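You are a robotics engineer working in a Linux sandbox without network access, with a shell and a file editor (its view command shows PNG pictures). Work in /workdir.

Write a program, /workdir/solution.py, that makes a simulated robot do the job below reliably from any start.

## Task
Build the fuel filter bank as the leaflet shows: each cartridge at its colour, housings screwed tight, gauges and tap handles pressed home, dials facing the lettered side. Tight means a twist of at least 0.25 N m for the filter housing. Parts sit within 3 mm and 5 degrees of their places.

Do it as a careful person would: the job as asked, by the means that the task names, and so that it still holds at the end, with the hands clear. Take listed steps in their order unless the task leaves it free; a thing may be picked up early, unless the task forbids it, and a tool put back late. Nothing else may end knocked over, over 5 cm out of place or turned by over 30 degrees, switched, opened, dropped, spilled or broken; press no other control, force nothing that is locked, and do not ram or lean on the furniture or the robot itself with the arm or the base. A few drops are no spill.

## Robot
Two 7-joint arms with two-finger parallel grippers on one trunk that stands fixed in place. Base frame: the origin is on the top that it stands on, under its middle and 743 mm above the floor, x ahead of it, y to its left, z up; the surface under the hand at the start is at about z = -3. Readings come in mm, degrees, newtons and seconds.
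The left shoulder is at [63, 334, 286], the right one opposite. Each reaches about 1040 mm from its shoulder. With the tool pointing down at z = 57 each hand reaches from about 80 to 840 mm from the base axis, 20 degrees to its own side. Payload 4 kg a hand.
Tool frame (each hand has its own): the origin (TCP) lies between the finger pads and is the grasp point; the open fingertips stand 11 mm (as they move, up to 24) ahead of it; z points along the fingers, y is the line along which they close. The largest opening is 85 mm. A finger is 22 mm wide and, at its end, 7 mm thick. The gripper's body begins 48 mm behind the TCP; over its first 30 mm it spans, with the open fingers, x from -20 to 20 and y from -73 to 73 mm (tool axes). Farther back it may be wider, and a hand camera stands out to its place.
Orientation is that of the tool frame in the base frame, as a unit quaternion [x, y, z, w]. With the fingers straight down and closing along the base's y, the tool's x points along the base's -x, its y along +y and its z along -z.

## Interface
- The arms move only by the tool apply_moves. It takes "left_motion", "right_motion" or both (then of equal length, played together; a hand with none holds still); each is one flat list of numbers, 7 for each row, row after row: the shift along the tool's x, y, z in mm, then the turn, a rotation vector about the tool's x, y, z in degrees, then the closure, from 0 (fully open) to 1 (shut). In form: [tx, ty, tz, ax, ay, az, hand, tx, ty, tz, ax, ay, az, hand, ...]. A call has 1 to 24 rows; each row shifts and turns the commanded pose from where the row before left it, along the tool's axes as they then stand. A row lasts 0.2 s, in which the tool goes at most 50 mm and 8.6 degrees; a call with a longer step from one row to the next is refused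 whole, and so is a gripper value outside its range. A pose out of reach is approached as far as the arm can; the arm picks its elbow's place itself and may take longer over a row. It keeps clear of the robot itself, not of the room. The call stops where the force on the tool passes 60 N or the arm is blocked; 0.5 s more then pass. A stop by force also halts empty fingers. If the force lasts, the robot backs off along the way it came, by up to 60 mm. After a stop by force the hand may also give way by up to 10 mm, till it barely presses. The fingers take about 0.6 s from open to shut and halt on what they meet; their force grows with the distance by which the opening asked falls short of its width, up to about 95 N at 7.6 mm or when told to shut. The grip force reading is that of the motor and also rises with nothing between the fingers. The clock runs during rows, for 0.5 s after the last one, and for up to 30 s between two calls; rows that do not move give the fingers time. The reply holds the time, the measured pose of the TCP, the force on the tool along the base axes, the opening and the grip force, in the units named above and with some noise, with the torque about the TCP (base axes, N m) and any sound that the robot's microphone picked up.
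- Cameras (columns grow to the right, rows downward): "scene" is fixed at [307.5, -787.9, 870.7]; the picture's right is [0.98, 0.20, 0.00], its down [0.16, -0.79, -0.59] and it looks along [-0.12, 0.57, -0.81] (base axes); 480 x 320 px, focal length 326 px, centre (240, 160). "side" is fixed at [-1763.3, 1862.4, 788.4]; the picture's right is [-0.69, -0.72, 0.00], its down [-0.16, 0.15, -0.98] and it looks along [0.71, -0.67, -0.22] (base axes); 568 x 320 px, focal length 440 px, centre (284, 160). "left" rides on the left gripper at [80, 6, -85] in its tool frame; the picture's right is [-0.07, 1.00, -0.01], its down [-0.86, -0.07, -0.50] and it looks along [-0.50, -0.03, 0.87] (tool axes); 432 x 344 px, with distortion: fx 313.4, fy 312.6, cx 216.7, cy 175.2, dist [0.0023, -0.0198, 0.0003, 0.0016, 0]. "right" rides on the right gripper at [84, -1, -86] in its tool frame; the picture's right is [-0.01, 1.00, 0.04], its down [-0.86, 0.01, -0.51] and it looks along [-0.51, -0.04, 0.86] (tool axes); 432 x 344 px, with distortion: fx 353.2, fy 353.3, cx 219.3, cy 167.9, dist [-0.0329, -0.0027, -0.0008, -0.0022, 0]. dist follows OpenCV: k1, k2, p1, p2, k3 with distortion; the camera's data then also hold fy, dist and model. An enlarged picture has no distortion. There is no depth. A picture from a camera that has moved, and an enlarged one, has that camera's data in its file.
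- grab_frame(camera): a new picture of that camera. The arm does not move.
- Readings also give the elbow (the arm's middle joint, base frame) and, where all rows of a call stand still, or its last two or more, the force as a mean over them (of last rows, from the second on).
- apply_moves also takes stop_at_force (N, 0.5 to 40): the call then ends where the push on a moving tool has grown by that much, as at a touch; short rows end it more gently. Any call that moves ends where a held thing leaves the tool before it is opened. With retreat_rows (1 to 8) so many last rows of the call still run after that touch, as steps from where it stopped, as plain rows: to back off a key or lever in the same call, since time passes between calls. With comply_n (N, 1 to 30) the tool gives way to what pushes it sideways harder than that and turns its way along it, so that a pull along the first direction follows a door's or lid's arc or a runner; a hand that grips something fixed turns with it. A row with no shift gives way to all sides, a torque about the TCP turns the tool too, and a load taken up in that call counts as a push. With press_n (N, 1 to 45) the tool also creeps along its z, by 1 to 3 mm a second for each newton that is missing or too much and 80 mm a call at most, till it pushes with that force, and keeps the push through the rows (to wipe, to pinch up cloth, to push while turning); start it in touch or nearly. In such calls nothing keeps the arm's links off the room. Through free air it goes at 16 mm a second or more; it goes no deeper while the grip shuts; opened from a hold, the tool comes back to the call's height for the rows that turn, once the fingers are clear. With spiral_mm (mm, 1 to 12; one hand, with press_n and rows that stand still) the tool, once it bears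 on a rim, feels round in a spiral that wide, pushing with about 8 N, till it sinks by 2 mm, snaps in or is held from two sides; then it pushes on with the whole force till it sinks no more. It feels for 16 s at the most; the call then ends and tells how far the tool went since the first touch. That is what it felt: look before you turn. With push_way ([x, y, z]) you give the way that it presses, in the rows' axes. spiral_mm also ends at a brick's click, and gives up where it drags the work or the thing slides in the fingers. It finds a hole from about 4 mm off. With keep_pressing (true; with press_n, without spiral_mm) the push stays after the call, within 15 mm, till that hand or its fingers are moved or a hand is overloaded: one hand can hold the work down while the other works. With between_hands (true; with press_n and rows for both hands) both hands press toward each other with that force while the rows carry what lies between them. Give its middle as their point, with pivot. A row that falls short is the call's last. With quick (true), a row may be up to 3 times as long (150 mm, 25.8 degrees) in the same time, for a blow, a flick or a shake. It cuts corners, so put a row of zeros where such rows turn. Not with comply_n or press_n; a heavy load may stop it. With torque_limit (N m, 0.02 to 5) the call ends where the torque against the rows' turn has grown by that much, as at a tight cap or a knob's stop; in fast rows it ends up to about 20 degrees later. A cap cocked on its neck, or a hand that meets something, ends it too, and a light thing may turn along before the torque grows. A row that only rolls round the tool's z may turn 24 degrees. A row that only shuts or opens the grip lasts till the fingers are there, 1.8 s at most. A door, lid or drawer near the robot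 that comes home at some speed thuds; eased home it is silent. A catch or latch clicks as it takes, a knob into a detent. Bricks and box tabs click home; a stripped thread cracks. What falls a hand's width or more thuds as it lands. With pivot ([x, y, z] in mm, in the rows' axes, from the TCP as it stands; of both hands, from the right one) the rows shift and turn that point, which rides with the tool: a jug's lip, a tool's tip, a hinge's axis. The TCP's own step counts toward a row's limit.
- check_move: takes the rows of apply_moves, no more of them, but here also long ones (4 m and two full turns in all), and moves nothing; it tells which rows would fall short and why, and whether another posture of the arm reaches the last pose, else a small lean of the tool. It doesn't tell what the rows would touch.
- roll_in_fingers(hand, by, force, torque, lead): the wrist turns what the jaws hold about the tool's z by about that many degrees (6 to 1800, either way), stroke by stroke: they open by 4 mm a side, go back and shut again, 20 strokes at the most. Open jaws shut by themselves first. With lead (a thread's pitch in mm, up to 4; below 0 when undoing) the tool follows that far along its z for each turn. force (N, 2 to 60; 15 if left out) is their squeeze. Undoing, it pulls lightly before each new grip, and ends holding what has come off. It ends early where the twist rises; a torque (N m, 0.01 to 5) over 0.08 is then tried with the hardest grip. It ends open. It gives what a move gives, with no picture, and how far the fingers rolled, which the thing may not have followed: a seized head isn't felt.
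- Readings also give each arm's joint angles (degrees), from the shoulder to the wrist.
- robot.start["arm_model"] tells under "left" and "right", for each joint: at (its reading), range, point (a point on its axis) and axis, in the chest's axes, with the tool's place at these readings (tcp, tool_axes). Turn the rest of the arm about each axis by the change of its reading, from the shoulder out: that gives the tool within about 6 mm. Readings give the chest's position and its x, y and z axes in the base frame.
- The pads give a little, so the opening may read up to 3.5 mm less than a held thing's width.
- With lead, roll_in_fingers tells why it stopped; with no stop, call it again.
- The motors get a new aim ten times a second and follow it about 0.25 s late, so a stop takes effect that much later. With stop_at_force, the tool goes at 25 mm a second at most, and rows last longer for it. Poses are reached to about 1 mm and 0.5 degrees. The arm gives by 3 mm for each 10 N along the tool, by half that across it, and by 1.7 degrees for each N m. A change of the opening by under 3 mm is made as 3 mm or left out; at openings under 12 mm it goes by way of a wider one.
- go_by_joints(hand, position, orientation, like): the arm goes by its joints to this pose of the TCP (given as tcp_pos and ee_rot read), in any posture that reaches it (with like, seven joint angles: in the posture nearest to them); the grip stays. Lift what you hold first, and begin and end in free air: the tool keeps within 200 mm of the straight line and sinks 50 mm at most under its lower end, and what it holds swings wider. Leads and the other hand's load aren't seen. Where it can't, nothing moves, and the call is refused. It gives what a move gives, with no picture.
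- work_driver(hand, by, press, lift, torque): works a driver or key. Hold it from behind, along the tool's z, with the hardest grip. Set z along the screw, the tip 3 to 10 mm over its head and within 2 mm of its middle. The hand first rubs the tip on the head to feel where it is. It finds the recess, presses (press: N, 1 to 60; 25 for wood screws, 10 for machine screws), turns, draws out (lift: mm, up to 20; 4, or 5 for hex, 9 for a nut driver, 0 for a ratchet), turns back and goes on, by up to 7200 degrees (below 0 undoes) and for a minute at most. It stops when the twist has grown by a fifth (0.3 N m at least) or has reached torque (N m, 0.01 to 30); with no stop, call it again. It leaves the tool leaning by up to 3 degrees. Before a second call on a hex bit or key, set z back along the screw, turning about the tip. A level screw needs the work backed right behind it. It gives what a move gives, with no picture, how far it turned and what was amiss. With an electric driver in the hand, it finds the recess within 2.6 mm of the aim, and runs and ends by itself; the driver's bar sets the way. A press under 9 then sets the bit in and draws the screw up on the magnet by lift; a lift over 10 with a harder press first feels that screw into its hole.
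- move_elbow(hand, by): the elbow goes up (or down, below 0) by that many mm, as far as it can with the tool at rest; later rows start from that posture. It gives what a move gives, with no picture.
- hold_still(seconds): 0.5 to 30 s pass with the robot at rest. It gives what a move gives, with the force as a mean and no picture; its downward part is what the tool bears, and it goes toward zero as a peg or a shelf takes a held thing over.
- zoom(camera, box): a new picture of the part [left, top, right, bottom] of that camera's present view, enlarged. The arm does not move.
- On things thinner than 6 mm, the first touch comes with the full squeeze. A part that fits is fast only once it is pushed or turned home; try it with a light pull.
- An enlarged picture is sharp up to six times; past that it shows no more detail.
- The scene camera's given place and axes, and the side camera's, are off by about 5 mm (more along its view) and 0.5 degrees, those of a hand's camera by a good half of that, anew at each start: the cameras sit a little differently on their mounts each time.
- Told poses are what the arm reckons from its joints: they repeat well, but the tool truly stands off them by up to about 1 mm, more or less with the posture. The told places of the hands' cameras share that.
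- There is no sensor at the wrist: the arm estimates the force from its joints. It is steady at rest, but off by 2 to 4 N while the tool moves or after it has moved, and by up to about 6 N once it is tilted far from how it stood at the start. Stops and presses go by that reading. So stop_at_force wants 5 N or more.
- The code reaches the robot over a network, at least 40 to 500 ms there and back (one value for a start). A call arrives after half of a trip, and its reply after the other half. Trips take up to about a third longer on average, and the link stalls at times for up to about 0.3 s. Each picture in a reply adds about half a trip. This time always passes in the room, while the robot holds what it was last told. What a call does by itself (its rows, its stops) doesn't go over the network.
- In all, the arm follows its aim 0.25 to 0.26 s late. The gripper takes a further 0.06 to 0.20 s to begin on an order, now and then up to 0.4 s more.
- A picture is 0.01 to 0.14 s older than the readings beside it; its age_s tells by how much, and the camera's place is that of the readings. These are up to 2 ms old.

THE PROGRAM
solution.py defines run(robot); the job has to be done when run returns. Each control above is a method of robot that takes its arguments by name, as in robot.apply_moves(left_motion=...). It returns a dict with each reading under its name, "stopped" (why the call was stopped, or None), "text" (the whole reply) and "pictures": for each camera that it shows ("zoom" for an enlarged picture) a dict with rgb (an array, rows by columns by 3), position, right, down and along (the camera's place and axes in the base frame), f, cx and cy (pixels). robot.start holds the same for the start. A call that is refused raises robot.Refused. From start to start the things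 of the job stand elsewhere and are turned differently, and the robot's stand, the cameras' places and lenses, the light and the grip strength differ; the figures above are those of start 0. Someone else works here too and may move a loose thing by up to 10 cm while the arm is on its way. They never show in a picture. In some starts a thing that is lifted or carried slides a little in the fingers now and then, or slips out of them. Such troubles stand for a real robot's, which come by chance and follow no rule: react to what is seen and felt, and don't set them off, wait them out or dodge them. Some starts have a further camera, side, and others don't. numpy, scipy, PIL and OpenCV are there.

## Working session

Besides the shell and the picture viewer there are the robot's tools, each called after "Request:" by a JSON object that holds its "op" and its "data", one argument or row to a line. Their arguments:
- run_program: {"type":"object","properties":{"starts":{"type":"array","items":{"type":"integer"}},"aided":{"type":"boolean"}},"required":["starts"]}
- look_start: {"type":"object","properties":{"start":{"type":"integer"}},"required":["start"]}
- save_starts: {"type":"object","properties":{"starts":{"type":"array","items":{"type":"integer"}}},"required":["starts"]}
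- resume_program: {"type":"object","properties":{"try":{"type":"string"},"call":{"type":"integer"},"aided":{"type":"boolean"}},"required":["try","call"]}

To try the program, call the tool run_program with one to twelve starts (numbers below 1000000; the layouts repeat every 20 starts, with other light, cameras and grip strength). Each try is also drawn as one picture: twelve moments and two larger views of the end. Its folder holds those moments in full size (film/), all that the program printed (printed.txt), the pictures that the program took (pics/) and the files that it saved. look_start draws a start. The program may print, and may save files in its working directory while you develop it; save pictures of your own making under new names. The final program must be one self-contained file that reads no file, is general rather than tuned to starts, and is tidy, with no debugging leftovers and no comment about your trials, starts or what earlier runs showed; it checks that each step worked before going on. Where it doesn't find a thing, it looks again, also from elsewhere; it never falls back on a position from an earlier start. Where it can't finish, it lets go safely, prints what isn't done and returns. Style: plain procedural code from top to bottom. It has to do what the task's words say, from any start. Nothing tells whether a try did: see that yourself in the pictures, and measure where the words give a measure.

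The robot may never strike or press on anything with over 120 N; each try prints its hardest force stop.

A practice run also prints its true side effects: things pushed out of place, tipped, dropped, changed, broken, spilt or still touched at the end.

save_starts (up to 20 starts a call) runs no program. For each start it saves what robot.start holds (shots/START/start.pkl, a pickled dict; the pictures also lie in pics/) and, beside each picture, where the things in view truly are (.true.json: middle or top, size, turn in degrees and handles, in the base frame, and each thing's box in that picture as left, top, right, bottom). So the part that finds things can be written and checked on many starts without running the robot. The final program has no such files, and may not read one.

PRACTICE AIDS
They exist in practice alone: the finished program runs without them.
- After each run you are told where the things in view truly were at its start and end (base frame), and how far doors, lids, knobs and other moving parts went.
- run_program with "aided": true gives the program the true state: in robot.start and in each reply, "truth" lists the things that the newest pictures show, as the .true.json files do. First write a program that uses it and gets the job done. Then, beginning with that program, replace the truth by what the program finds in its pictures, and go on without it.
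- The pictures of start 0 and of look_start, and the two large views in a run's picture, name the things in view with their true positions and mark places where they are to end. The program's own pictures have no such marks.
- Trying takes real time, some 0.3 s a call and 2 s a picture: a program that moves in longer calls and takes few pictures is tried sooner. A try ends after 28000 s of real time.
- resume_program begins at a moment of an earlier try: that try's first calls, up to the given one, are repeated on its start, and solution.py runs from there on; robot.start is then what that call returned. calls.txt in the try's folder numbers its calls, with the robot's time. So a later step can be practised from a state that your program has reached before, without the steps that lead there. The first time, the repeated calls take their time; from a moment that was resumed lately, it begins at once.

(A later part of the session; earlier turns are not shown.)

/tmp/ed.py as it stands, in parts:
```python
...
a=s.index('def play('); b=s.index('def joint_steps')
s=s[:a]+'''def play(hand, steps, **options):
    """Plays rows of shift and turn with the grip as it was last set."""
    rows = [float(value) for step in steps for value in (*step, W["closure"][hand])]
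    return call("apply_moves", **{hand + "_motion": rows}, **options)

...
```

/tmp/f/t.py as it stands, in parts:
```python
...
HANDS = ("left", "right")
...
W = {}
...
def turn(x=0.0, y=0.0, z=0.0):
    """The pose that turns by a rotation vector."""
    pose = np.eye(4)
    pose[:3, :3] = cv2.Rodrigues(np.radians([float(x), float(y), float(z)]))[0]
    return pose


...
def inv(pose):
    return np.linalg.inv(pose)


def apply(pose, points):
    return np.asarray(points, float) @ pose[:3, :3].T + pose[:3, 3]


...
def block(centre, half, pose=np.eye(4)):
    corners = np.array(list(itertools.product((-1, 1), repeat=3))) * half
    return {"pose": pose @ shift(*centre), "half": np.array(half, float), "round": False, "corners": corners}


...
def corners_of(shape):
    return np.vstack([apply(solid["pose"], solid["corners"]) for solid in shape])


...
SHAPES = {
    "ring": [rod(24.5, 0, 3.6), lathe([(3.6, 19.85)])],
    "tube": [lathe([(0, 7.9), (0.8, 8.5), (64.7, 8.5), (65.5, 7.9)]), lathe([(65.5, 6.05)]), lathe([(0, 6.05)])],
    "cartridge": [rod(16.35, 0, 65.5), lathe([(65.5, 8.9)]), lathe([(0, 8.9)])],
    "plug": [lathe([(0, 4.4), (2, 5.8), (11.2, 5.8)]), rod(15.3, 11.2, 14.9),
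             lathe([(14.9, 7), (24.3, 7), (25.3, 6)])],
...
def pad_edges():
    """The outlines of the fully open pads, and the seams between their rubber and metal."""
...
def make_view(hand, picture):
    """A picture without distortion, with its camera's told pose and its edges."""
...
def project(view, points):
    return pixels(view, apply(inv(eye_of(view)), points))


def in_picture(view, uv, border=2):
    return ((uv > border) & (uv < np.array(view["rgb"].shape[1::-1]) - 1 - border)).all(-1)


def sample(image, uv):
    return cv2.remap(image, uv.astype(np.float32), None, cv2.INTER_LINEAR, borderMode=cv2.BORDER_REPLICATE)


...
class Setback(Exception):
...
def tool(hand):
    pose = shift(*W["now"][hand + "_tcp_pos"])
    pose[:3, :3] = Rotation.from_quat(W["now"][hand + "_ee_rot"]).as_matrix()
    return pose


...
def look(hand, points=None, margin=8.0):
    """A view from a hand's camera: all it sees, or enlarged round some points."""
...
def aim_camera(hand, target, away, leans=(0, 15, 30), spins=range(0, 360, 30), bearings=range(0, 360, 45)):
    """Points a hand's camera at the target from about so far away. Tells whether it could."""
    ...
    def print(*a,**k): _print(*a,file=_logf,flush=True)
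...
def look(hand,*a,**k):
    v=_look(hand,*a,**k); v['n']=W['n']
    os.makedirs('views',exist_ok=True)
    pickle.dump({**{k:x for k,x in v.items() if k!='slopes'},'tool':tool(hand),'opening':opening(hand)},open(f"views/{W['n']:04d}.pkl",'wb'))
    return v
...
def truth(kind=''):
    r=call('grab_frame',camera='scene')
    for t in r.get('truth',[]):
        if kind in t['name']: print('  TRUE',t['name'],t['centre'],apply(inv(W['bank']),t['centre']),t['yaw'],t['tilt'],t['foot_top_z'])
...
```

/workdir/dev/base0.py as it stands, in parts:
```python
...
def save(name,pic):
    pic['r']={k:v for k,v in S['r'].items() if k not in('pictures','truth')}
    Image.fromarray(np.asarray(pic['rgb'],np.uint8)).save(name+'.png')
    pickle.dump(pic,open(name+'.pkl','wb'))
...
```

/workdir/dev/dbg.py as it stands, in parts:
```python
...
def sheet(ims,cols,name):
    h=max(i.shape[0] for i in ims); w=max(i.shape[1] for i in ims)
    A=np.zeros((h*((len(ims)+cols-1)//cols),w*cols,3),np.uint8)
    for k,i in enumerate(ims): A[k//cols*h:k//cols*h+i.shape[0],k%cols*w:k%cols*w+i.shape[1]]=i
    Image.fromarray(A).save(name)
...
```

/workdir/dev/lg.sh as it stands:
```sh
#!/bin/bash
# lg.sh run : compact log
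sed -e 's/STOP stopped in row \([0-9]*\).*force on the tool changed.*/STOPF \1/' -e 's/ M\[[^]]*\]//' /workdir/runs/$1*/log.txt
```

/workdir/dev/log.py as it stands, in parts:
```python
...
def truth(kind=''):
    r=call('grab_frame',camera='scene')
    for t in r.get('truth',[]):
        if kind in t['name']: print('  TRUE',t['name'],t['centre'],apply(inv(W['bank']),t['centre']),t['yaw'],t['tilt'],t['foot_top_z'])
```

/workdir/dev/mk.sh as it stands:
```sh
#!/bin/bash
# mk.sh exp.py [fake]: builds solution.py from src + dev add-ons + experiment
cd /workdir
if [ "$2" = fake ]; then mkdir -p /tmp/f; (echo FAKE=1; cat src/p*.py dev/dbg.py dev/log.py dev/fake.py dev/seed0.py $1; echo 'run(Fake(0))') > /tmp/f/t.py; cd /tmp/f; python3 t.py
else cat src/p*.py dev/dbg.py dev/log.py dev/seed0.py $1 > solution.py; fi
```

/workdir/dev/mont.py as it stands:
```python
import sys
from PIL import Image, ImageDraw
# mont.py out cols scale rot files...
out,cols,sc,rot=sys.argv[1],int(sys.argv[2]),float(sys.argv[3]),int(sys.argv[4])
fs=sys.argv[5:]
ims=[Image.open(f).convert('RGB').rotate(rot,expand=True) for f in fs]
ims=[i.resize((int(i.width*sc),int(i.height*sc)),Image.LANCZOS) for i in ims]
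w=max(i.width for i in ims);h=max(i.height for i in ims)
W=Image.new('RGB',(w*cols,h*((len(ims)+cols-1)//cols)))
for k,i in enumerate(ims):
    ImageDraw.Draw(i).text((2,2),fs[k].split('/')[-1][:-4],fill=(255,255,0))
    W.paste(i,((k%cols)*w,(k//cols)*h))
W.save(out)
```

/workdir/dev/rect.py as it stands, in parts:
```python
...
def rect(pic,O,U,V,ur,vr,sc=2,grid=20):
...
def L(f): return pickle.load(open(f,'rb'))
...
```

View /workdir/runs/012_start26/film.png

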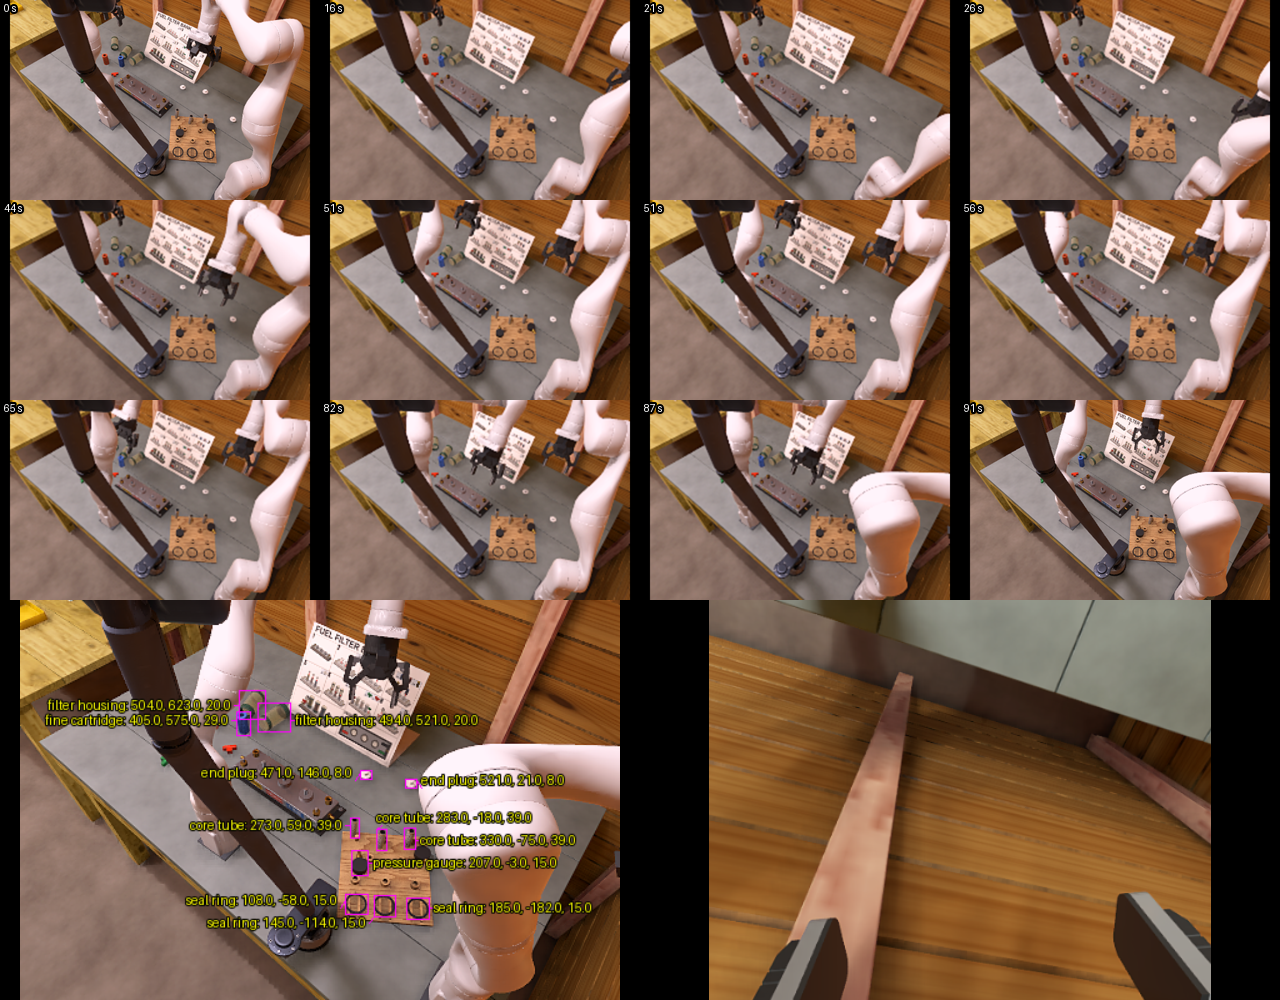

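```bash
cd /workdir; cat dev/rect.py | head -30 | cut -c1-200; python3 - <<'EOF'
import pickle,json,glob,numpy as np
np.set_printoptions(precision=0,suppress=True,linewidth=200)
for n in range(20):
    s=pickle.load(open(f'shots/{n}/start.pkl','rb')); p=s['pictures']['scene']
    T={}
    for f in glob.glob(f'shots/{n}/pics/*.true.json'):
        d=json.load(open(f)); d=d if isinstance(d,list) else d.get('things',d)
        for t in d: T[t['name']]=t
    o=np.array(p['position']); a=np.array(p['along']); hit=o-a*o[2]/a[2]
    print(n,o,hit[:2],round(p['f']),[(k[:14],T[k]['centre'][:2],T[k]['yaw']) for k in T if any(w in k for w in('bank','manif','board','leaf','bench','table'))], s['left_tcp_pos'][:2],s['right_tcp_pos'][:2])
EOF
```

```text
import numpy as np, cv2, pickle
def rect(pic,O,U,V,ur,vr,sc=2,grid=20):
    u,v=np.meshgrid(np.arange(ur[0],ur[1],1/sc),np.arange(vr[0],vr[1],1/sc))
    P=np.array(O)+u[...,None]*np.array(U)+v[...,None]*np.array(V)-pic['position']
    z=P@pic['along']; x=pic['cx']+pic['f']*(P@pic['right'])/z; y=pic['cy']+pic['f']*(P@pic['down'])/z
    im=cv2.remap(np.asarray(pic['rgb'],np.uint8),x.astype('f'),y.astype('f'),cv2.INTER_CUBIC)
    im=(255*(im/255.)**.6).astype(np.uint8)
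    ov=im.copy()
    for a in range(-1000,1000,grid):
        if ur[0]<=a<ur[1]: cv2.line(ov,(int((a-ur[0])*sc),0),(int((a-ur[0])*sc),5000),(0,255,255),1); cv2.putText(im,str(a),(int((a-ur[0])*sc),12),0,.35,(255,255,0)); cv2.putText(ov,str(a),(int((a-ur[
        if vr[0]<=a<vr[1]: cv2.line(ov,(0,int((a-vr[0])*sc)),(5000,int((a-vr[0])*sc)),(0,255,255),1); cv2.putText(im,str(a),(0,int((a-vr[0])*sc)),0,.35,(255,255,0)); cv2.putText(ov,str(a),(0,int((a-vr
    return cv2.addWeighted(im,.75,ov,.25,0)
def L(f): return pickle.load(open(f,'rb'))
def ray(pic,u,v):
    d=pic['along']+pic['right']*(u-pic['cx'])/pic['f']+pic['down']*(v-pic['cy'])/pic.get('fy',pic['f'])
    return pic['position'],d/np.linalg.norm(d)
def onz(pic,u,v,z):
    o,d=ray(pic,u,v); return o+d*(z-o[2])/d[2]
def tri(*obs):
    A=0;b=0
    for pic,u,v in obs:
        o,d=ray(pic,u,v); M=np.eye(3)-np.outer(d,d); A=A+M; b=b+M@o
    return np.linalg.solve(A,b)
0 [ 308. -788.  871.] [ 181. -171.] 326 [] [460.0, -5.2] [471.6, -493.1]
1 [ -84. -816.  784.] [ 387. -112.] 314 [] [457.9, -42.3] [358.2, -473.2]
2 [-280.  206.  937.] [ 245. -216.] 306 [] [459.8, -12.9] [212.3, -780.1]
3 [612. 750. 695.] [182.  12.] 336 [] [456.6, 57.0] [377.4, -264.0]
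4 [-432. 1416. 1099.] [390. -98.] 440 [] [489.7, 236.2] [493.3, -227.7]
5 [-475. 1115. 1322.] [293. -80.] 440 [] [459.8, -4.1] [474.7, -410.1]
6 [-404. 1080. 1215.] [315. 263.] 440 [] [485.9, 513.2] [376.1, 9.8]
7 [429. 713. 900.] [166. 109.] 282 [] [539.1, 70.2] [464.9, -419.8]
8 [121. 869. 712.] [304.  80.] 337 [] [427.0, 170.2] [490.9, -234.5]
9 [ 383.  930. 1162.] [269.  47.] 400 [] [455.2, 63.7] [471.0, -271.3]
10 [-116. -327.  968.] [266. 105.] 278 [] [400.4, 368.0] [450.8, -90.4]
11 [ 497. -911. 1030.] [ 166. -444.] 296 [] [457.5, -44.3] [166.2, -662.9]
12 [-110. -486.  996.] [397. -56.] 302 [] [543.6, 1.0] [496.8, -382.4]
13 [428. 670. 883.] [277.  17.] 290 [] [369.6, 69.7] [475.9, -261.8]
14 [-213. -877. 1151.] [419. -75.] 440 [] [540.5, -47.7] [427.7, -515.5]
15 [ 424.  959. 1070.] [342. -33.] 440 [] [543.1, 26.4] [455.4, -509.3]
16 [515. 843. 739.] [273.  63.] 296 [] [458.6, 33.8] [461.7, -287.2]
17 [ 702. -775.  812.] [ 232. -166.] 332 [] [459.9, 18.3] [411.0, -403.2]
18 [ 674. -841.  741.] [ 200. -258.] 337 [] [452.4, -83.1] [394.5, -550.4]
19 [504. 956. 944.] [180. 450.] 274 [] [70.0, 806.2] [452.0, 85.2]
```

```bash
cd /workdir && python3 - <<'EOF'
exec(open('dev/rect.py').read())
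from PIL import Image
ims=[]
for n in range(20):
    s=L(f'shots/{n}/start.pkl'); p=s['pictures']['scene']
    im=rect(p,(0,0,0),(0,-1,0),(-1,0,0),(-1300,1300),(-1100,400),.15,500)
    for h in('left','right'):
        x,y,_=s[h+'_tcp_pos']; cv2.circle(im,(int((1300-y)*.15),int((1100-x)*.15)),3,(255,0,0),-1)
    cv2.putText(im,str(n),(360,215),0,.5,(0,255,0))
    ims.append(im)
Image.fromarray(np.vstack([np.hstack(ims[i:i+4]) for i in range(0,20,4)])).save('v/a.png')
EOF
```

```text
(no output)
```

View /workdir/v/a.png

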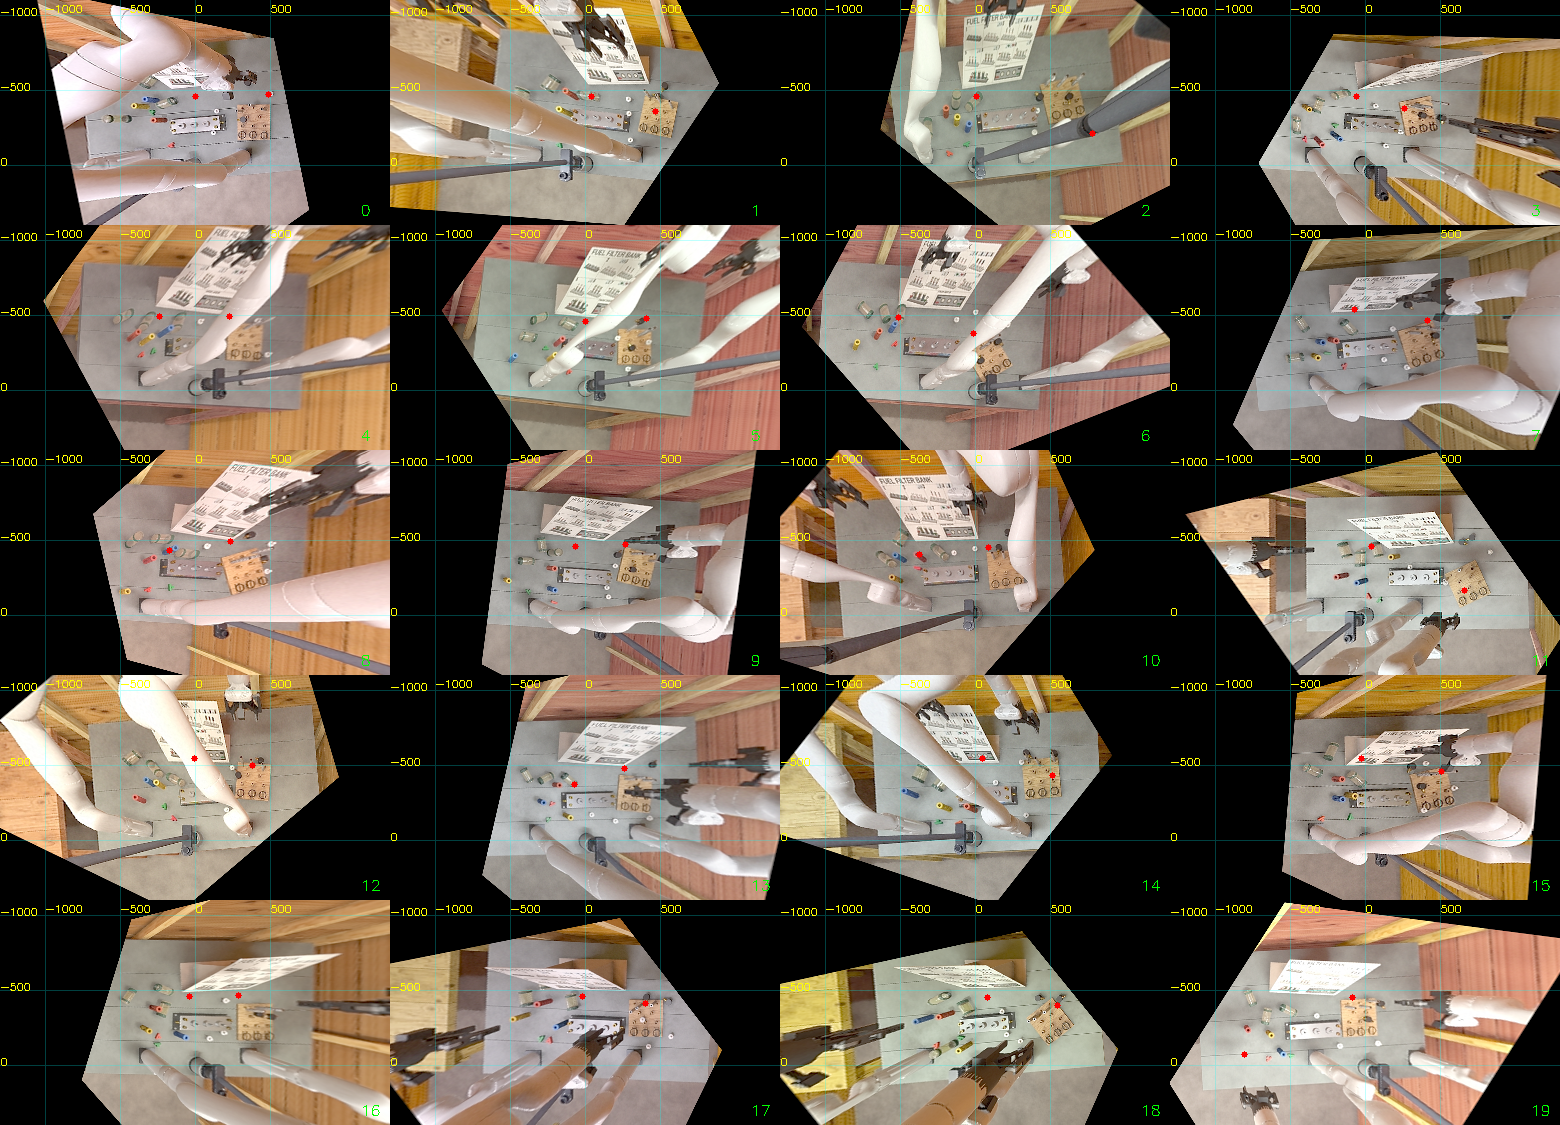

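```bash
cd /workdir && cat > dev/env.py <<'EOF'
import glob
for f in sorted(glob.glob('/workdir/src/p*.py'))+['/workdir/dev/dbg.py']: exec(compile(open(f).read(),f,'exec'))
def note(*a): pass
def loadview(f):
    v=L(f); tone = cv2.GaussianBlur(20 * np.sqrt(v['rgb'].astype(np.float32) + 10), (0, 0), 0.9)
    v['slopes']=[cv2.Sobel(tone, cv2.CV_32F, *d) / 8 for d in ((1, 0), (0, 1))]; return v
class Rb: pass
def loadrun(r):
    d=glob.glob(f'/workdir/runs/{r}')[0]; robot=Rb(); robot.start=L(d+'/start.pkl'); W.clear()
    W.update(robot=robot,now=robot.start,bench=-3.,held={h:None for h in HANDS},closure={h:0. for h in HANDS},lens_error={h:np.eye(4) for h in HANDS},shapes=SHAPES,scale=1.,parts=[],fixtures=[])
    V=[loadview(f) for f in sorted(glob.glob(d+'/views/*.pkl'))]
    W['mounts']={h:[inv(v['told'])@v['tool'] for v in V if v['hand']==h] for h in HANDS}
    return V
EOF
python3 - <<'EOF'
exec(open('dev/env.py').read())
V=[v for v in loadrun('012_start22') if v['f']<400]; U=[v for v in loadrun('012_start26') if v['f']<400]
sheet([v['rgb'] for v in [V[0],V[1],V[4],V[11],U[2],U[4],U[5],U[7]]],4,'v/a.png')
EOF
```

```text
(no output)
```

View /workdir/v/a.png

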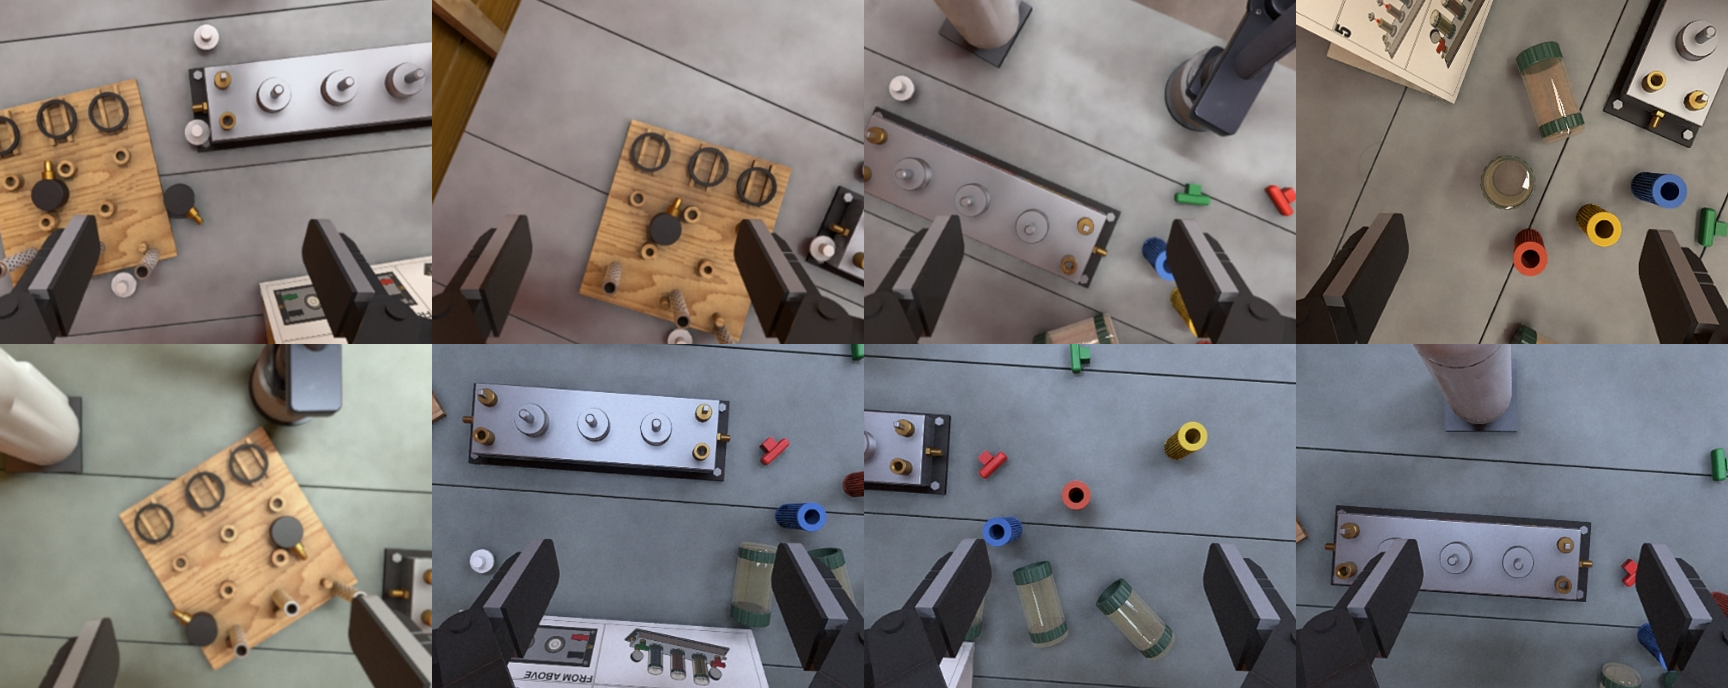

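```bash
cd /workdir && cat > dev/e5.py <<'EOF'
def run(robot):
    pickle.dump({k:v for k,v in robot.start.items()},open('start.pkl','wb'))
    W.update(robot=robot,now=robot.start,bench=-3.,held={h:None for h in HANDS},closure={h:0. for h in HANDS},lens_error={h:np.eye(4) for h in HANDS},shapes=SHAPES,scale=1.,parts=[])
    W['aim']={h:tool(h) for h in HANDS}
    W['mounts']={h:[inv(make_view(h,robot.start['pictures'][h])['told'])@tool(h)] for h in HANDS}
    def walls(lo,hi): W['fixtures']=[block((500,0,60),(400,1000,70)),block((750,0,130),(250,1000,140)),block((300,lo-100,500),(900,100,900)),block((300,hi+100,500),(900,100,900)),block((930,0,500),(100,1500,900))]
    walls(min(-520,tool('right')[1,3]-130),max(520,tool('left')[1,3]+130))
    T=list(robot.start['truth']); tags={}
    def shot(tag,x,y,away=440,hands=None,z=0,**k):
        for h in hands or (HANDS if y>=0 else HANDS[::-1]):
            try: ok=aim_camera(h,np.array([x,y,z*1.]),away,**k)
            except (Setback,robot.Refused) as e: print('FAIL',e); ok=False
            if ok: break
        print('SPOT',tag,x,y,h,ok)
        if not ok: return
        first=h not in [t[1] for t in tags.values()]
        tags[look(h,None if tag!='label' else np.array([[x,y-150,15],[x,y+150,15]]))['n']]=(tag,h); T.extend(W['now'].get('truth',[]))
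        if first:
            for k in(0,2): tags[look(h,apply(tool(h),corners_of(pad_edges()[k:k+1])),5)['n']]=('pad',h)
    for x,y in [(490,-260),(330,-260),(170,-260),(490,260),(330,260),(170,260),(170,0),(330,0),(490,0)]: shot('s',x,y)
    m=lambda w: np.mean([t['centre'][1] for t in T if w in t['name']])
    by=m('leaflet'); print('by',by,set(t['name'] for t in T))
    if np.isnan(by): by=(m('ring')+m('cartridge'))/2+60
    walls(by-820,by+820)
    for side in(-1,1):
        far=by+side*520; n=int(np.ceil((side*far-290)/260))
        for y in np.linspace(side*260,far,n+1)[1:]:
            for x in (490,330,170): shot('s',x,y)
    for h in HANDS:
        for sp in((60,90,120),(240,270,300)): shot('cal',280,by,380,[h],spins=sp)
    shot('label',225,by,380,z=15,leans=(30,22),bearings=(180,160,200,140,220))
    pickle.dump(T,open('truth.pkl','wb')); pickle.dump(tags,open('tags.pkl','wb'))
EOF
dev/mk.sh dev/e5.py
```

```text
(no output)
```

Request:
{"op": "run_program", "data": {
  "starts": [39,31,20,21],
  "aided": true
}}

```text
start 39: the program ran to its end; ended at 146 s after 80 calls; force stops 0; side effects: none; picture: runs/013_start39/film.png
truly, at the start (base frame, mm): seal ring middle [237.0, 116.0, 14.0], turned 84.0 degrees; core tube middle [399.0, 140.0, 38.0], turned 41.0 degrees; coarse cartridge middle [228.0, 649.0, 28.0], turned -93.0 degrees; end plug middle [340.0, 333.0, 7.0], turned 125.0 degrees; seal ring middle [238.0, 50.0, 14.0], turned -82.0 degrees; core tube middle [404.0, 47.0, 38.0], turned -143.0 degrees; medium cartridge middle [260.0, 792.0, 28.0], turned -146.0 degrees; end plug middle [144.0, 182.0, 7.0], turned -170.0 degrees; seal ring middle [247.0, -23.0, 14.0], turned 92.0 degrees; core tube middle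 [442.0, 4.0, 38.0], turned 3.0 degrees; fine cartridge middle [111.0, 575.0, 28.0], turned -73.0 degrees; end plug middle [162.0, -67.0, 7.0], turned -33.0 degrees; filter housing middle [457.0, 769.0, 19.0], turned 23.0 degrees; filter housing middle [339.0, 666.0, 19.0], turned -12.0 degrees; filter housing middle [376.0, 523.0, 19.0], turned -114.0 degrees; pressure gauge middle [323.0, 17.0, 14.0], turned -16.0 degrees
truly, at the end (base frame, mm): seal ring middle [237.0, 116.0, 14.0], turned 84.0 degrees; core tube middle [399.0, 140.0, 38.0], turned 41.0 degrees; coarse cartridge middle [228.0, 649.0, 28.0], turned -93.0 degrees; end plug middle [340.0, 333.0, 7.0], turned 125.0 degrees; seal ring middle [238.0, 50.0, 14.0], turned -82.0 degrees; core tube middle [404.0, 47.0, 38.0], turned -143.0 degrees; medium cartridge middle [260.0, 792.0, 28.0], turned -146.0 degrees; end plug middle [144.0, 182.0, 7.0], turned -170.0 degrees; seal ring middle [247.0, -23.0, 14.0], turned 92.0 degrees; core tube middle [442.0, 4.0, 38.0], turned 3.0 degrees; fine cartridge middle [111.0, 575.0, 28.0], turned -73.0 degrees; end plug middle [162.0, -67.0, 7.0], turned -33.0 degrees; filter housing middle [457.0, 769.0, 19.0], turned 23.0 degrees; filter housing middle [339.0, 666.0, 19.0], turned -12.0 degrees; filter housing middle [376.0, 523.0, 19.0], turned -114.0 degrees; pressure gauge middle [323.0, 17.0, 14.0], turned -16.0 degrees
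  return _methods._mean(a, axis=axis, dtype=dtype,
  ret = ret.dtype.type(ret / rcount)

start 31: the program ran to its end; ended at 133 s after 78 calls; force stops 0; side effects: none; picture: runs/013_start31/film.png
truly, at the start (base frame, mm): seal ring middle [109.0, -652.0, 13.0], turned -56.0 degrees; core tube middle [253.0, -553.0, 38.0], turned -125.0 degrees; coarse cartridge middle [398.0, -213.0, 28.0], turned -132.0 degrees; end plug middle [327.0, -302.0, 7.0], turned 66.0 degrees; seal ring middle [137.0, -724.0, 13.0], turned -76.0 degrees; core tube middle [319.0, -645.0, 38.0], turned 137.0 degrees; medium cartridge middle [271.0, 130.0, 28.0], turned 37.0 degrees; end plug middle [223.0, -538.0, 7.0], turned 33.0 degrees; seal ring middle [171.0, -787.0, 13.0], turned 94.0 degrees; core tube middle [329.0, -726.0, 38.0], turned 177.0 degrees; fine cartridge middle [236.0, 1.0, 28.0], turned -34.0 degrees; end plug middle [429.0, -832.0, 7.0], turned -97.0 degrees; filter housing middle [435.0, 118.0, 19.0], turned 21.0 degrees; filter housing middle [386.0, 17.0, 19.0], turned 178.0 degrees; filter housing middle [439.0, -92.0, 19.0], turned 17.0 degrees; pressure gauge middle [490.0, -654.0, 3.0], turned 157.0 degrees
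truly, at the end (base frame, mm): seal ring middle [109.0, -652.0, 13.0], turned -56.0 degrees; core tube middle [253.0, -553.0, 38.0], turned -125.0 degrees; coarse cartridge middle [398.0, -213.0, 28.0], turned -132.0 degrees; end plug middle [327.0, -302.0, 7.0], turned 66.0 degrees; seal ring middle [137.0, -724.0, 13.0], turned -76.0 degrees; core tube middle [319.0, -645.0, 38.0], turned 137.0 degrees; medium cartridge middle [271.0, 130.0, 28.0], turned 37.0 degrees; end plug middle [223.0, -538.0, 7.0], turned 33.0 degrees; seal ring middle [171.0, -787.0, 13.0], turned 94.0 degrees; core tube middle [329.0, -726.0, 38.0], turned 177.0 degrees; fine cartridge middle [236.0, 1.0, 28.0], turned -34.0 degrees; end plug middle [429.0, -832.0, 7.0], turned -97.0 degrees; filter housing middle [435.0, 118.0, 19.0], turned 21.0 degrees; filter housing middle [386.0, 17.0, 19.0], turned 178.0 degrees; filter housing middle [439.0, -92.0, 19.0], turned 17.0 degrees; pressure gauge middle [490.0, -654.0, 3.0], turned 157.0 degrees
  return _methods._mean(a, axis=axis, dtype=dtype,
  ret = ret.dtype.type(ret / rcount)

start 20: the program ran to its end; ended at 154 s after 69 calls; force stops 0; side effects: none; picture: runs/013_start20/film.png
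truly, at the start (base frame, mm): seal ring middle [206.0, -330.0, 16.0], turned 70.0 degrees; core tube middle [360.0, -327.0, 39.0], turned -168.0 degrees; coarse cartridge middle [389.0, 304.0, 30.0], turned 51.0 degrees; end plug middle [220.0, -141.0, 10.0], turned -14.0 degrees; seal ring middle [207.0, -399.0, 16.0], turned 102.0 degrees; core tube middle [394.0, -404.0, 39.0], turned 104.0 degrees; medium cartridge middle [301.0, 187.0, 30.0], turned -146.0 degrees; end plug middle [475.0, -514.0, 10.0], turned 169.0 degrees; seal ring middle [202.0, -475.0, 16.0], turned 94.0 degrees; core tube middle [371.0, -479.0, 39.0], turned -7.0 degrees; fine cartridge middle [429.0, 238.0, 30.0], turned 20.0 degrees; end plug middle [360.0, -161.0, 10.0], turned -41.0 degrees; filter housing middle [308.0, 428.0, 47.0], turned -115.0 degrees; filter housing middle [556.0, 261.0, 21.0], turned 138.0 degrees; filter housing middle [410.0, 153.0, 21.0], turned -70.0 degrees; pressure gauge middle [305.0, -328.0, 16.0], turned 2.0 degrees
truly, at the end (base frame, mm): seal ring middle [206.0, -330.0, 16.0], turned 70.0 degrees; core tube middle [360.0, -327.0, 39.0], turned -168.0 degrees; coarse cartridge middle [389.0, 304.0, 30.0], turned 51.0 degrees; end plug middle [220.0, -141.0, 10.0], turned -14.0 degrees; seal ring middle [207.0, -399.0, 16.0], turned 102.0 degrees; core tube middle [394.0, -404.0, 39.0], turned 104.0 degrees; medium cartridge middle [301.0, 187.0, 30.0], turned -146.0 degrees; end plug middle [475.0, -514.0, 10.0], turned 169.0 degrees; seal ring middle [202.0, -475.0, 16.0], turned 94.0 degrees; core tube middle [371.0, -479.0, 39.0], turned -7.0 degrees; fine cartridge middle [429.0, 238.0, 30.0], turned 20.0 degrees; end plug middle [360.0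, -161.0, 10.0], turned -41.0 degrees; filter housing middle [308.0, 428.0, 47.0], turned -115.0 degrees; filter housing middle [556.0, 261.0, 21.0], turned 138.0 degrees; filter housing middle [410.0, 153.0, 21.0], turned -70.0 degrees; pressure gauge middle [305.0, -328.0, 16.0], turned 2.0 degrees
  return _methods._mean(a, axis=axis, dtype=dtype,
  ret = ret.dtype.type(ret / rcount)

start 21: the program ran to its end; ended at 185 s after 82 calls; force stops 0; side effects: none; picture: runs/013_start21/film.png
truly, at the start (base frame, mm): seal ring middle [242.0, -398.0, 13.0], turned 76.0 degrees; core tube middle [443.0, -434.0, 37.0], turned 154.0 degrees; coarse cartridge middle [329.0, 93.0, 28.0], turned 85.0 degrees; end plug middle [334.0, -298.0, 7.0], turned 51.0 degrees; seal ring middle [230.0, -468.0, 13.0], turned 68.0 degrees; core tube middle [414.0, -506.0, 37.0], turned -110.0 degrees; medium cartridge middle [441.0, 55.0, 28.0], turned -146.0 degrees; end plug middle [429.0, -295.0, 7.0], turned 63.0 degrees; seal ring middle [221.0, -542.0, 13.0], turned 91.0 degrees; core tube middle [378.0, -584.0, 37.0], turned -15.0 degrees; fine cartridge middle [304.0, 251.0, 28.0], turned 145.0 degrees; end plug middle [160.0, -310.0, 7.0], turned -164.0 degrees; filter housing middle [433.0, 386.0, 18.0], turned 169.0 degrees; filter housing middle [513.0, 198.0, 18.0], turned -37.0 degrees; filter housing middle [440.0, -44.0, 18.0], turned 85.0 degrees; pressure gauge middle [458.0, -479.0, 9.0], turned -16.0 degrees
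truly, at the end (base frame, mm): seal ring middle [242.0, -398.0, 13.0], turned 76.0 degrees; core tube middle [443.0, -434.0, 37.0], turned 154.0 degrees; coarse cartridge middle [329.0, 93.0, 28.0], turned 85.0 degrees; end plug middle [334.0, -298.0, 7.0], turned 51.0 degrees; seal ring middle [230.0, -468.0, 13.0], turned 68.0 degrees; core tube middle [414.0, -506.0, 37.0], turned -110.0 degrees; medium cartridge middle [441.0, 55.0, 28.0], turned -146.0 degrees; end plug middle [429.0, -295.0, 7.0], turned 63.0 degrees; seal ring middle [221.0, -542.0, 13.0], turned 91.0 degrees; core tube middle [378.0, -584.0, 37.0], turned -15.0 degrees; fine cartridge middle [304.0, 251.0, 28.0], turned 145.0 degrees; end plug middle [160.0, -310.0, 7.0], turned -164.0 degrees; filter housing middle [433.0, 386.0, 18.0], turned 169.0 degrees; filter housing middle [513.0, 198.0, 18.0], turned -37.0 degrees; filter housing middle [440.0, -44.0, 18.0], turned 85.0 degrees; pressure gauge middle [458.0, -479.0, 9.0], turned -16.0 degrees
  return _methods._mean(a, axis=axis, dtype=dtype,
  ret = ret.dtype.type(ret / rcount)
```

```bash
cd /workdir
cat > dev/t_col.py <<'EOF'
exec(open('dev/env.py').read())
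import collections
for r in ['012_start22','012_start26','013_start39','013_start31','013_start20','013_start21']:
    V=[v for v in loadrun(r) if v['f']<400]; T={(t['name'],round(t['centre'][0]/8),round(t['centre'][1]/8)):t for t in L(f'runs/{r}/truth.pkl')}
    if r[-2:]=='22': print(set(t['name'] for t in T.values()))
    S=collections.defaultdict(list)
    for v in V:
        lg=np.log(cv2.GaussianBlur(v['rgb'].astype('f'),(0,0),.8)+8); F=np.dstack([lg[...,0]-lg[...,1],lg[...,2]-lg[...,1],lg[...,1]])
        m=np.median(F[:200].reshape(-1,3),0); S['bench '+v['hand']].append(m); F=F-m
        for t in T.values():
            c=np.array(t['centre']); n=t['name']; top=t['foot_top_z'][1]
            circ=lambda r,z: [(c[0]+r*np.cos(a),c[1]+r*np.sin(a),z) for a in np.arange(0,6.2,.8)]
            d=turn(z=t['yaw'])[:3,0]
            P={'ring':circ(max(t['size'])/2-2.4,top),'tube':circ(7.5,top),'cartr':circ(13,top),'plug':circ(11,top-10),'housing':[c+a*d+(0,0,20) for a in(-38,38)],'gauge':circ(5,top),'handle':circ(3,top-3),'board':circ(90,top-17)}
            for k,p in P.items():
                if k in n and not(k=='housing' and c[2]>35):
                    uv=project(v,np.array(p))
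                    if in_picture(v,uv,10).all() and uv[:,1].max()<190: S[n].append(np.median(sample(F,uv[None])[0],0))
    print(r,' | '.join(f"{k[:11]} {np.median(x,0)}±{np.abs(x-np.median(x,0)).mean(0)}".replace('0.','.').replace('  ',' ') for k,x in sorted(S.items())))
EOF
python3 dev/t_col.py; grep -h -E "False|FAIL|label" runs/013*/log.txt | cut -c1-100
```

```text
{'end plug', 'fine cartridge', 'coarse cartridge', 'core tube', 'medium cartridge', 'pressure gauge', 'seal ring', 'filter housing'}
012_start22 bench left [ .07 -.09 4.88]±[.05 .03 .28] | bench right [ .05 -.01 4.97]±[.01 .  .03] | coarse cart [ .22 -1.05 -.02]±[.04 .03 .34] | end plug [ .02 -.01 .2 ]±[.01 .  .07] | filter hous [-.14 -.09 -.18]±[.04 .03 .15] | fine cartri [-.36 .45 -.51]±[.01 .02 .41] | medium cart [ .82 -.3 -.5 ]±[. . .] | seal ring [ .19 -.27 -.56]±[.01 .01 .05]
012_start26 bench left [-.07 .1  4.88]±[.  .  .08] | bench right [ .06 -.11 5.01]±[.1 .05 .14] | coarse cart [ .16 -.81 .34]±[. . .] | core tube [ .07 -.02 .07]±[.03 .02 .18] | fine cartri [-.33 .43 -.05]±[. . .] | medium cart [ .77 -.18 -.4 ]±[. . .] | pressure ga [ .04 .05 -.4 ]±[.02 .01 .26] | seal ring [ .16 -.07 -.66]±[.06 .03 .14]
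013_start39 bench left [ .04 -.04 4.63]±[.  .01 .07] | bench right [ .05 -.06 4.71]±[.  .  .04] | coarse cart [ .23 -.8  .48]±[.01 .07 .04] | core tube [.05 .01 .4 ]±[.07 .04 .26] | end plug [.04 .01 .6 ]±[.01 .01 .08] | filter hous [-.19 -.14 -.1 ]±[.03 .03 .12] | fine cartri [-.33 .4  .08]±[. . .] | medium cart [ .75 -.07 -.19]±[.01 .  .08] | pressure ga [ .04 .05 -.32]±[.02 .01 .2 ] | seal ring [ .14 -.14 -.42]±[.03 .05 .11]
013_start31 bench left [-.  -.04 4.53]±[.  .01 .04] | bench right [ .09 -.03 4.62]±[.02 .01 .1 ] | coarse cart [ .21 -.92 .36]±[.  .06 .08] | core tube [ .19 -.06 -.05]±[.07 .04 .23] | end plug [.03 .  .5 ]±[.01 .01 .17] | filter hous [-.16 -.07 -.02]±[.03 .02 .06] | fine cartri [-.3  .45 .04]±[. . .] | medium cart [ .73 -.14 -.13]±[.01 .01 .01] | pressure ga [ .08 .01 -.61]±[.05 .02 .2 ] | seal ring [ .12 -.17 -.86]±[.04 .03 .16]
013_start20 bench left [-.12 -.01 4.84]±[.01 .  .1 ] | bench right [ .06 -.04 4.66]±[.03 .01 .12] | coarse cart [ .2 -.93 .37]±[. . .] | core tube [ .05 -.02 -.04]±[.05 .04 .16] | end plug [.03 .02 .57]±[.01 .01 .06] | filter hous [-.17 -.09 -.27]±[.05 .03 .17] | fine cartri [-.27 .49 -.05]±[. . .] | medium cart [ .76 -.33 -.29]±[.04 .04 .1 ] | pressure ga [-.02 .08 -.27]±[.02 .02 .2 ] | seal ring [ .13 -.16 -.62]±[.05 .04 .09]
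013_start21 bench left [-.01 -.14 5.05]±[.  .  .07] | bench right [ .04 -.05 4.85]±[.01 .01 .08] | coarse cart [ .16 -1.01 .21]±[.  .02 .03] | core tube [ .1 -.04 .08]±[.06 .05 .28] | end plug [.03 .02 .46]±[.02 .01 .13] | filter hous [-.12 -.1 -.31]±[.04 .02 .07] | fine cartri [-.28 .49 -.14]±[.  .  .06] | medium cart [ .74 -.33 -.45]±[. . .] | pressure ga [ .26 -.04 -1.3 ]±[.05 .01 .1 ] | seal ring [ .17 -.2 -.61]±[.02 .05 .09]
SPOT label 225 -19.166666666666657 right True
SPOT label 225 -108.16666666666666 right True
SPOT label 225 -314.1666666666667 right True
SPOT label 225 419.8333333333333 left True
```

```bash
cd /workdir && dev/lg.sh 010 | sed -n '/PART handle/,+16p' | cut -c1-130; ls runs/010_start0/film;  python3 dev/mont.py v/a.png 3 1 0 runs/010_start0/fits/*_036_* runs/010_start0/fits/*_037_* $(ls runs/010_start0/film/* | sed -n 12p)
```

```text
PART handle right 121.02021008392387 {'width': 42.4, 'open': 58.4, 'tilt': 90, 'spin': 270, 'top': False, 'rank': 0} 0.53131444800
   #204 t364.4 go_by r  p[349.6, 262.6, 172.0] F[-0.3, 0.0, 0.1] w85.2 g0.1  
   #205 t365.8 go_by r  p[350.7, 262.8, 81.8] F[0.8, 0.0, -0.6] w85.2 g0.1  
   #206 t366.9 hold_ r {'seconds': 0.5} p[350.7, 262.9, 82.5] F[0.8, 0.0, -0.6] w85.2 g0.0  
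  FIT refine [ 0.95  0.93 -0.02  0.21 -0.27 -1.43] [0.02]
   #208 t368.3 apply r  p[350.6, 262.9, 82.4] F[0.8, 0.0, -0.6] w58.0 g0.2  
   #209 t369.2 apply r  p[351.3, 263.9, 46.5] F[1.1, 0.3, 0.3] w58.0 g0.1  
   #210 t370.4 apply r  p[351.4, 263.9, 21.7] F[-0.1, -0.7, 0.0] w58.0 g0.0  
   #211 t371.4 hold_ r {'seconds': 0.5} p[351.4, 264.0, 22.1] F[-0.1, -0.8, -0.1] w58.0 g0.6  
   #212 t372.6 apply r  p[351.4, 264.0, 22.0] F[-0.1, -0.8, -0.1] w34.0 g0.2  
   #213 t374.4 apply r  p[351.2, 264.3, 122.2] F[-0.5, 2.1, 0.4] w34.0 g0.3  
   #214 t379.6 go_by r  p[409.8, -23.8, 130.6] F[0.1, 0.9, -0.4] w34.0 g0.0  
   #215 t380.7 apply l  p[186.7, 479.5, 400.5] F[1.2, 1.2, 0.3] w85.2 g0.0  
   #216 t385.6 go_by l  p[410.2, 42.7, 172.9] F[-0.8, 0.9, -0.6] w85.2 g0.1  
   #217 t386.7 hold_ l {'seconds': 0.5} p[410.2, 42.7, 172.7] F[-0.8, 0.9, -0.7] w85.2 g0.1  
  FIT in hand [ 0.23 -0.05  0.22 -0.06  0.11  0.12] [0.]
  FIT refine [ 0.   -0.9   0.83  0.21  0.19  0.21] [0.15]
00_0s.png
01_31s.png
02_52s.png
03_89s.png
04_112s.png
05_141s.png
06_172s.png
07_214s.png
08_257s.png
09_391s.png
10_463s.png
11_519s.png
```

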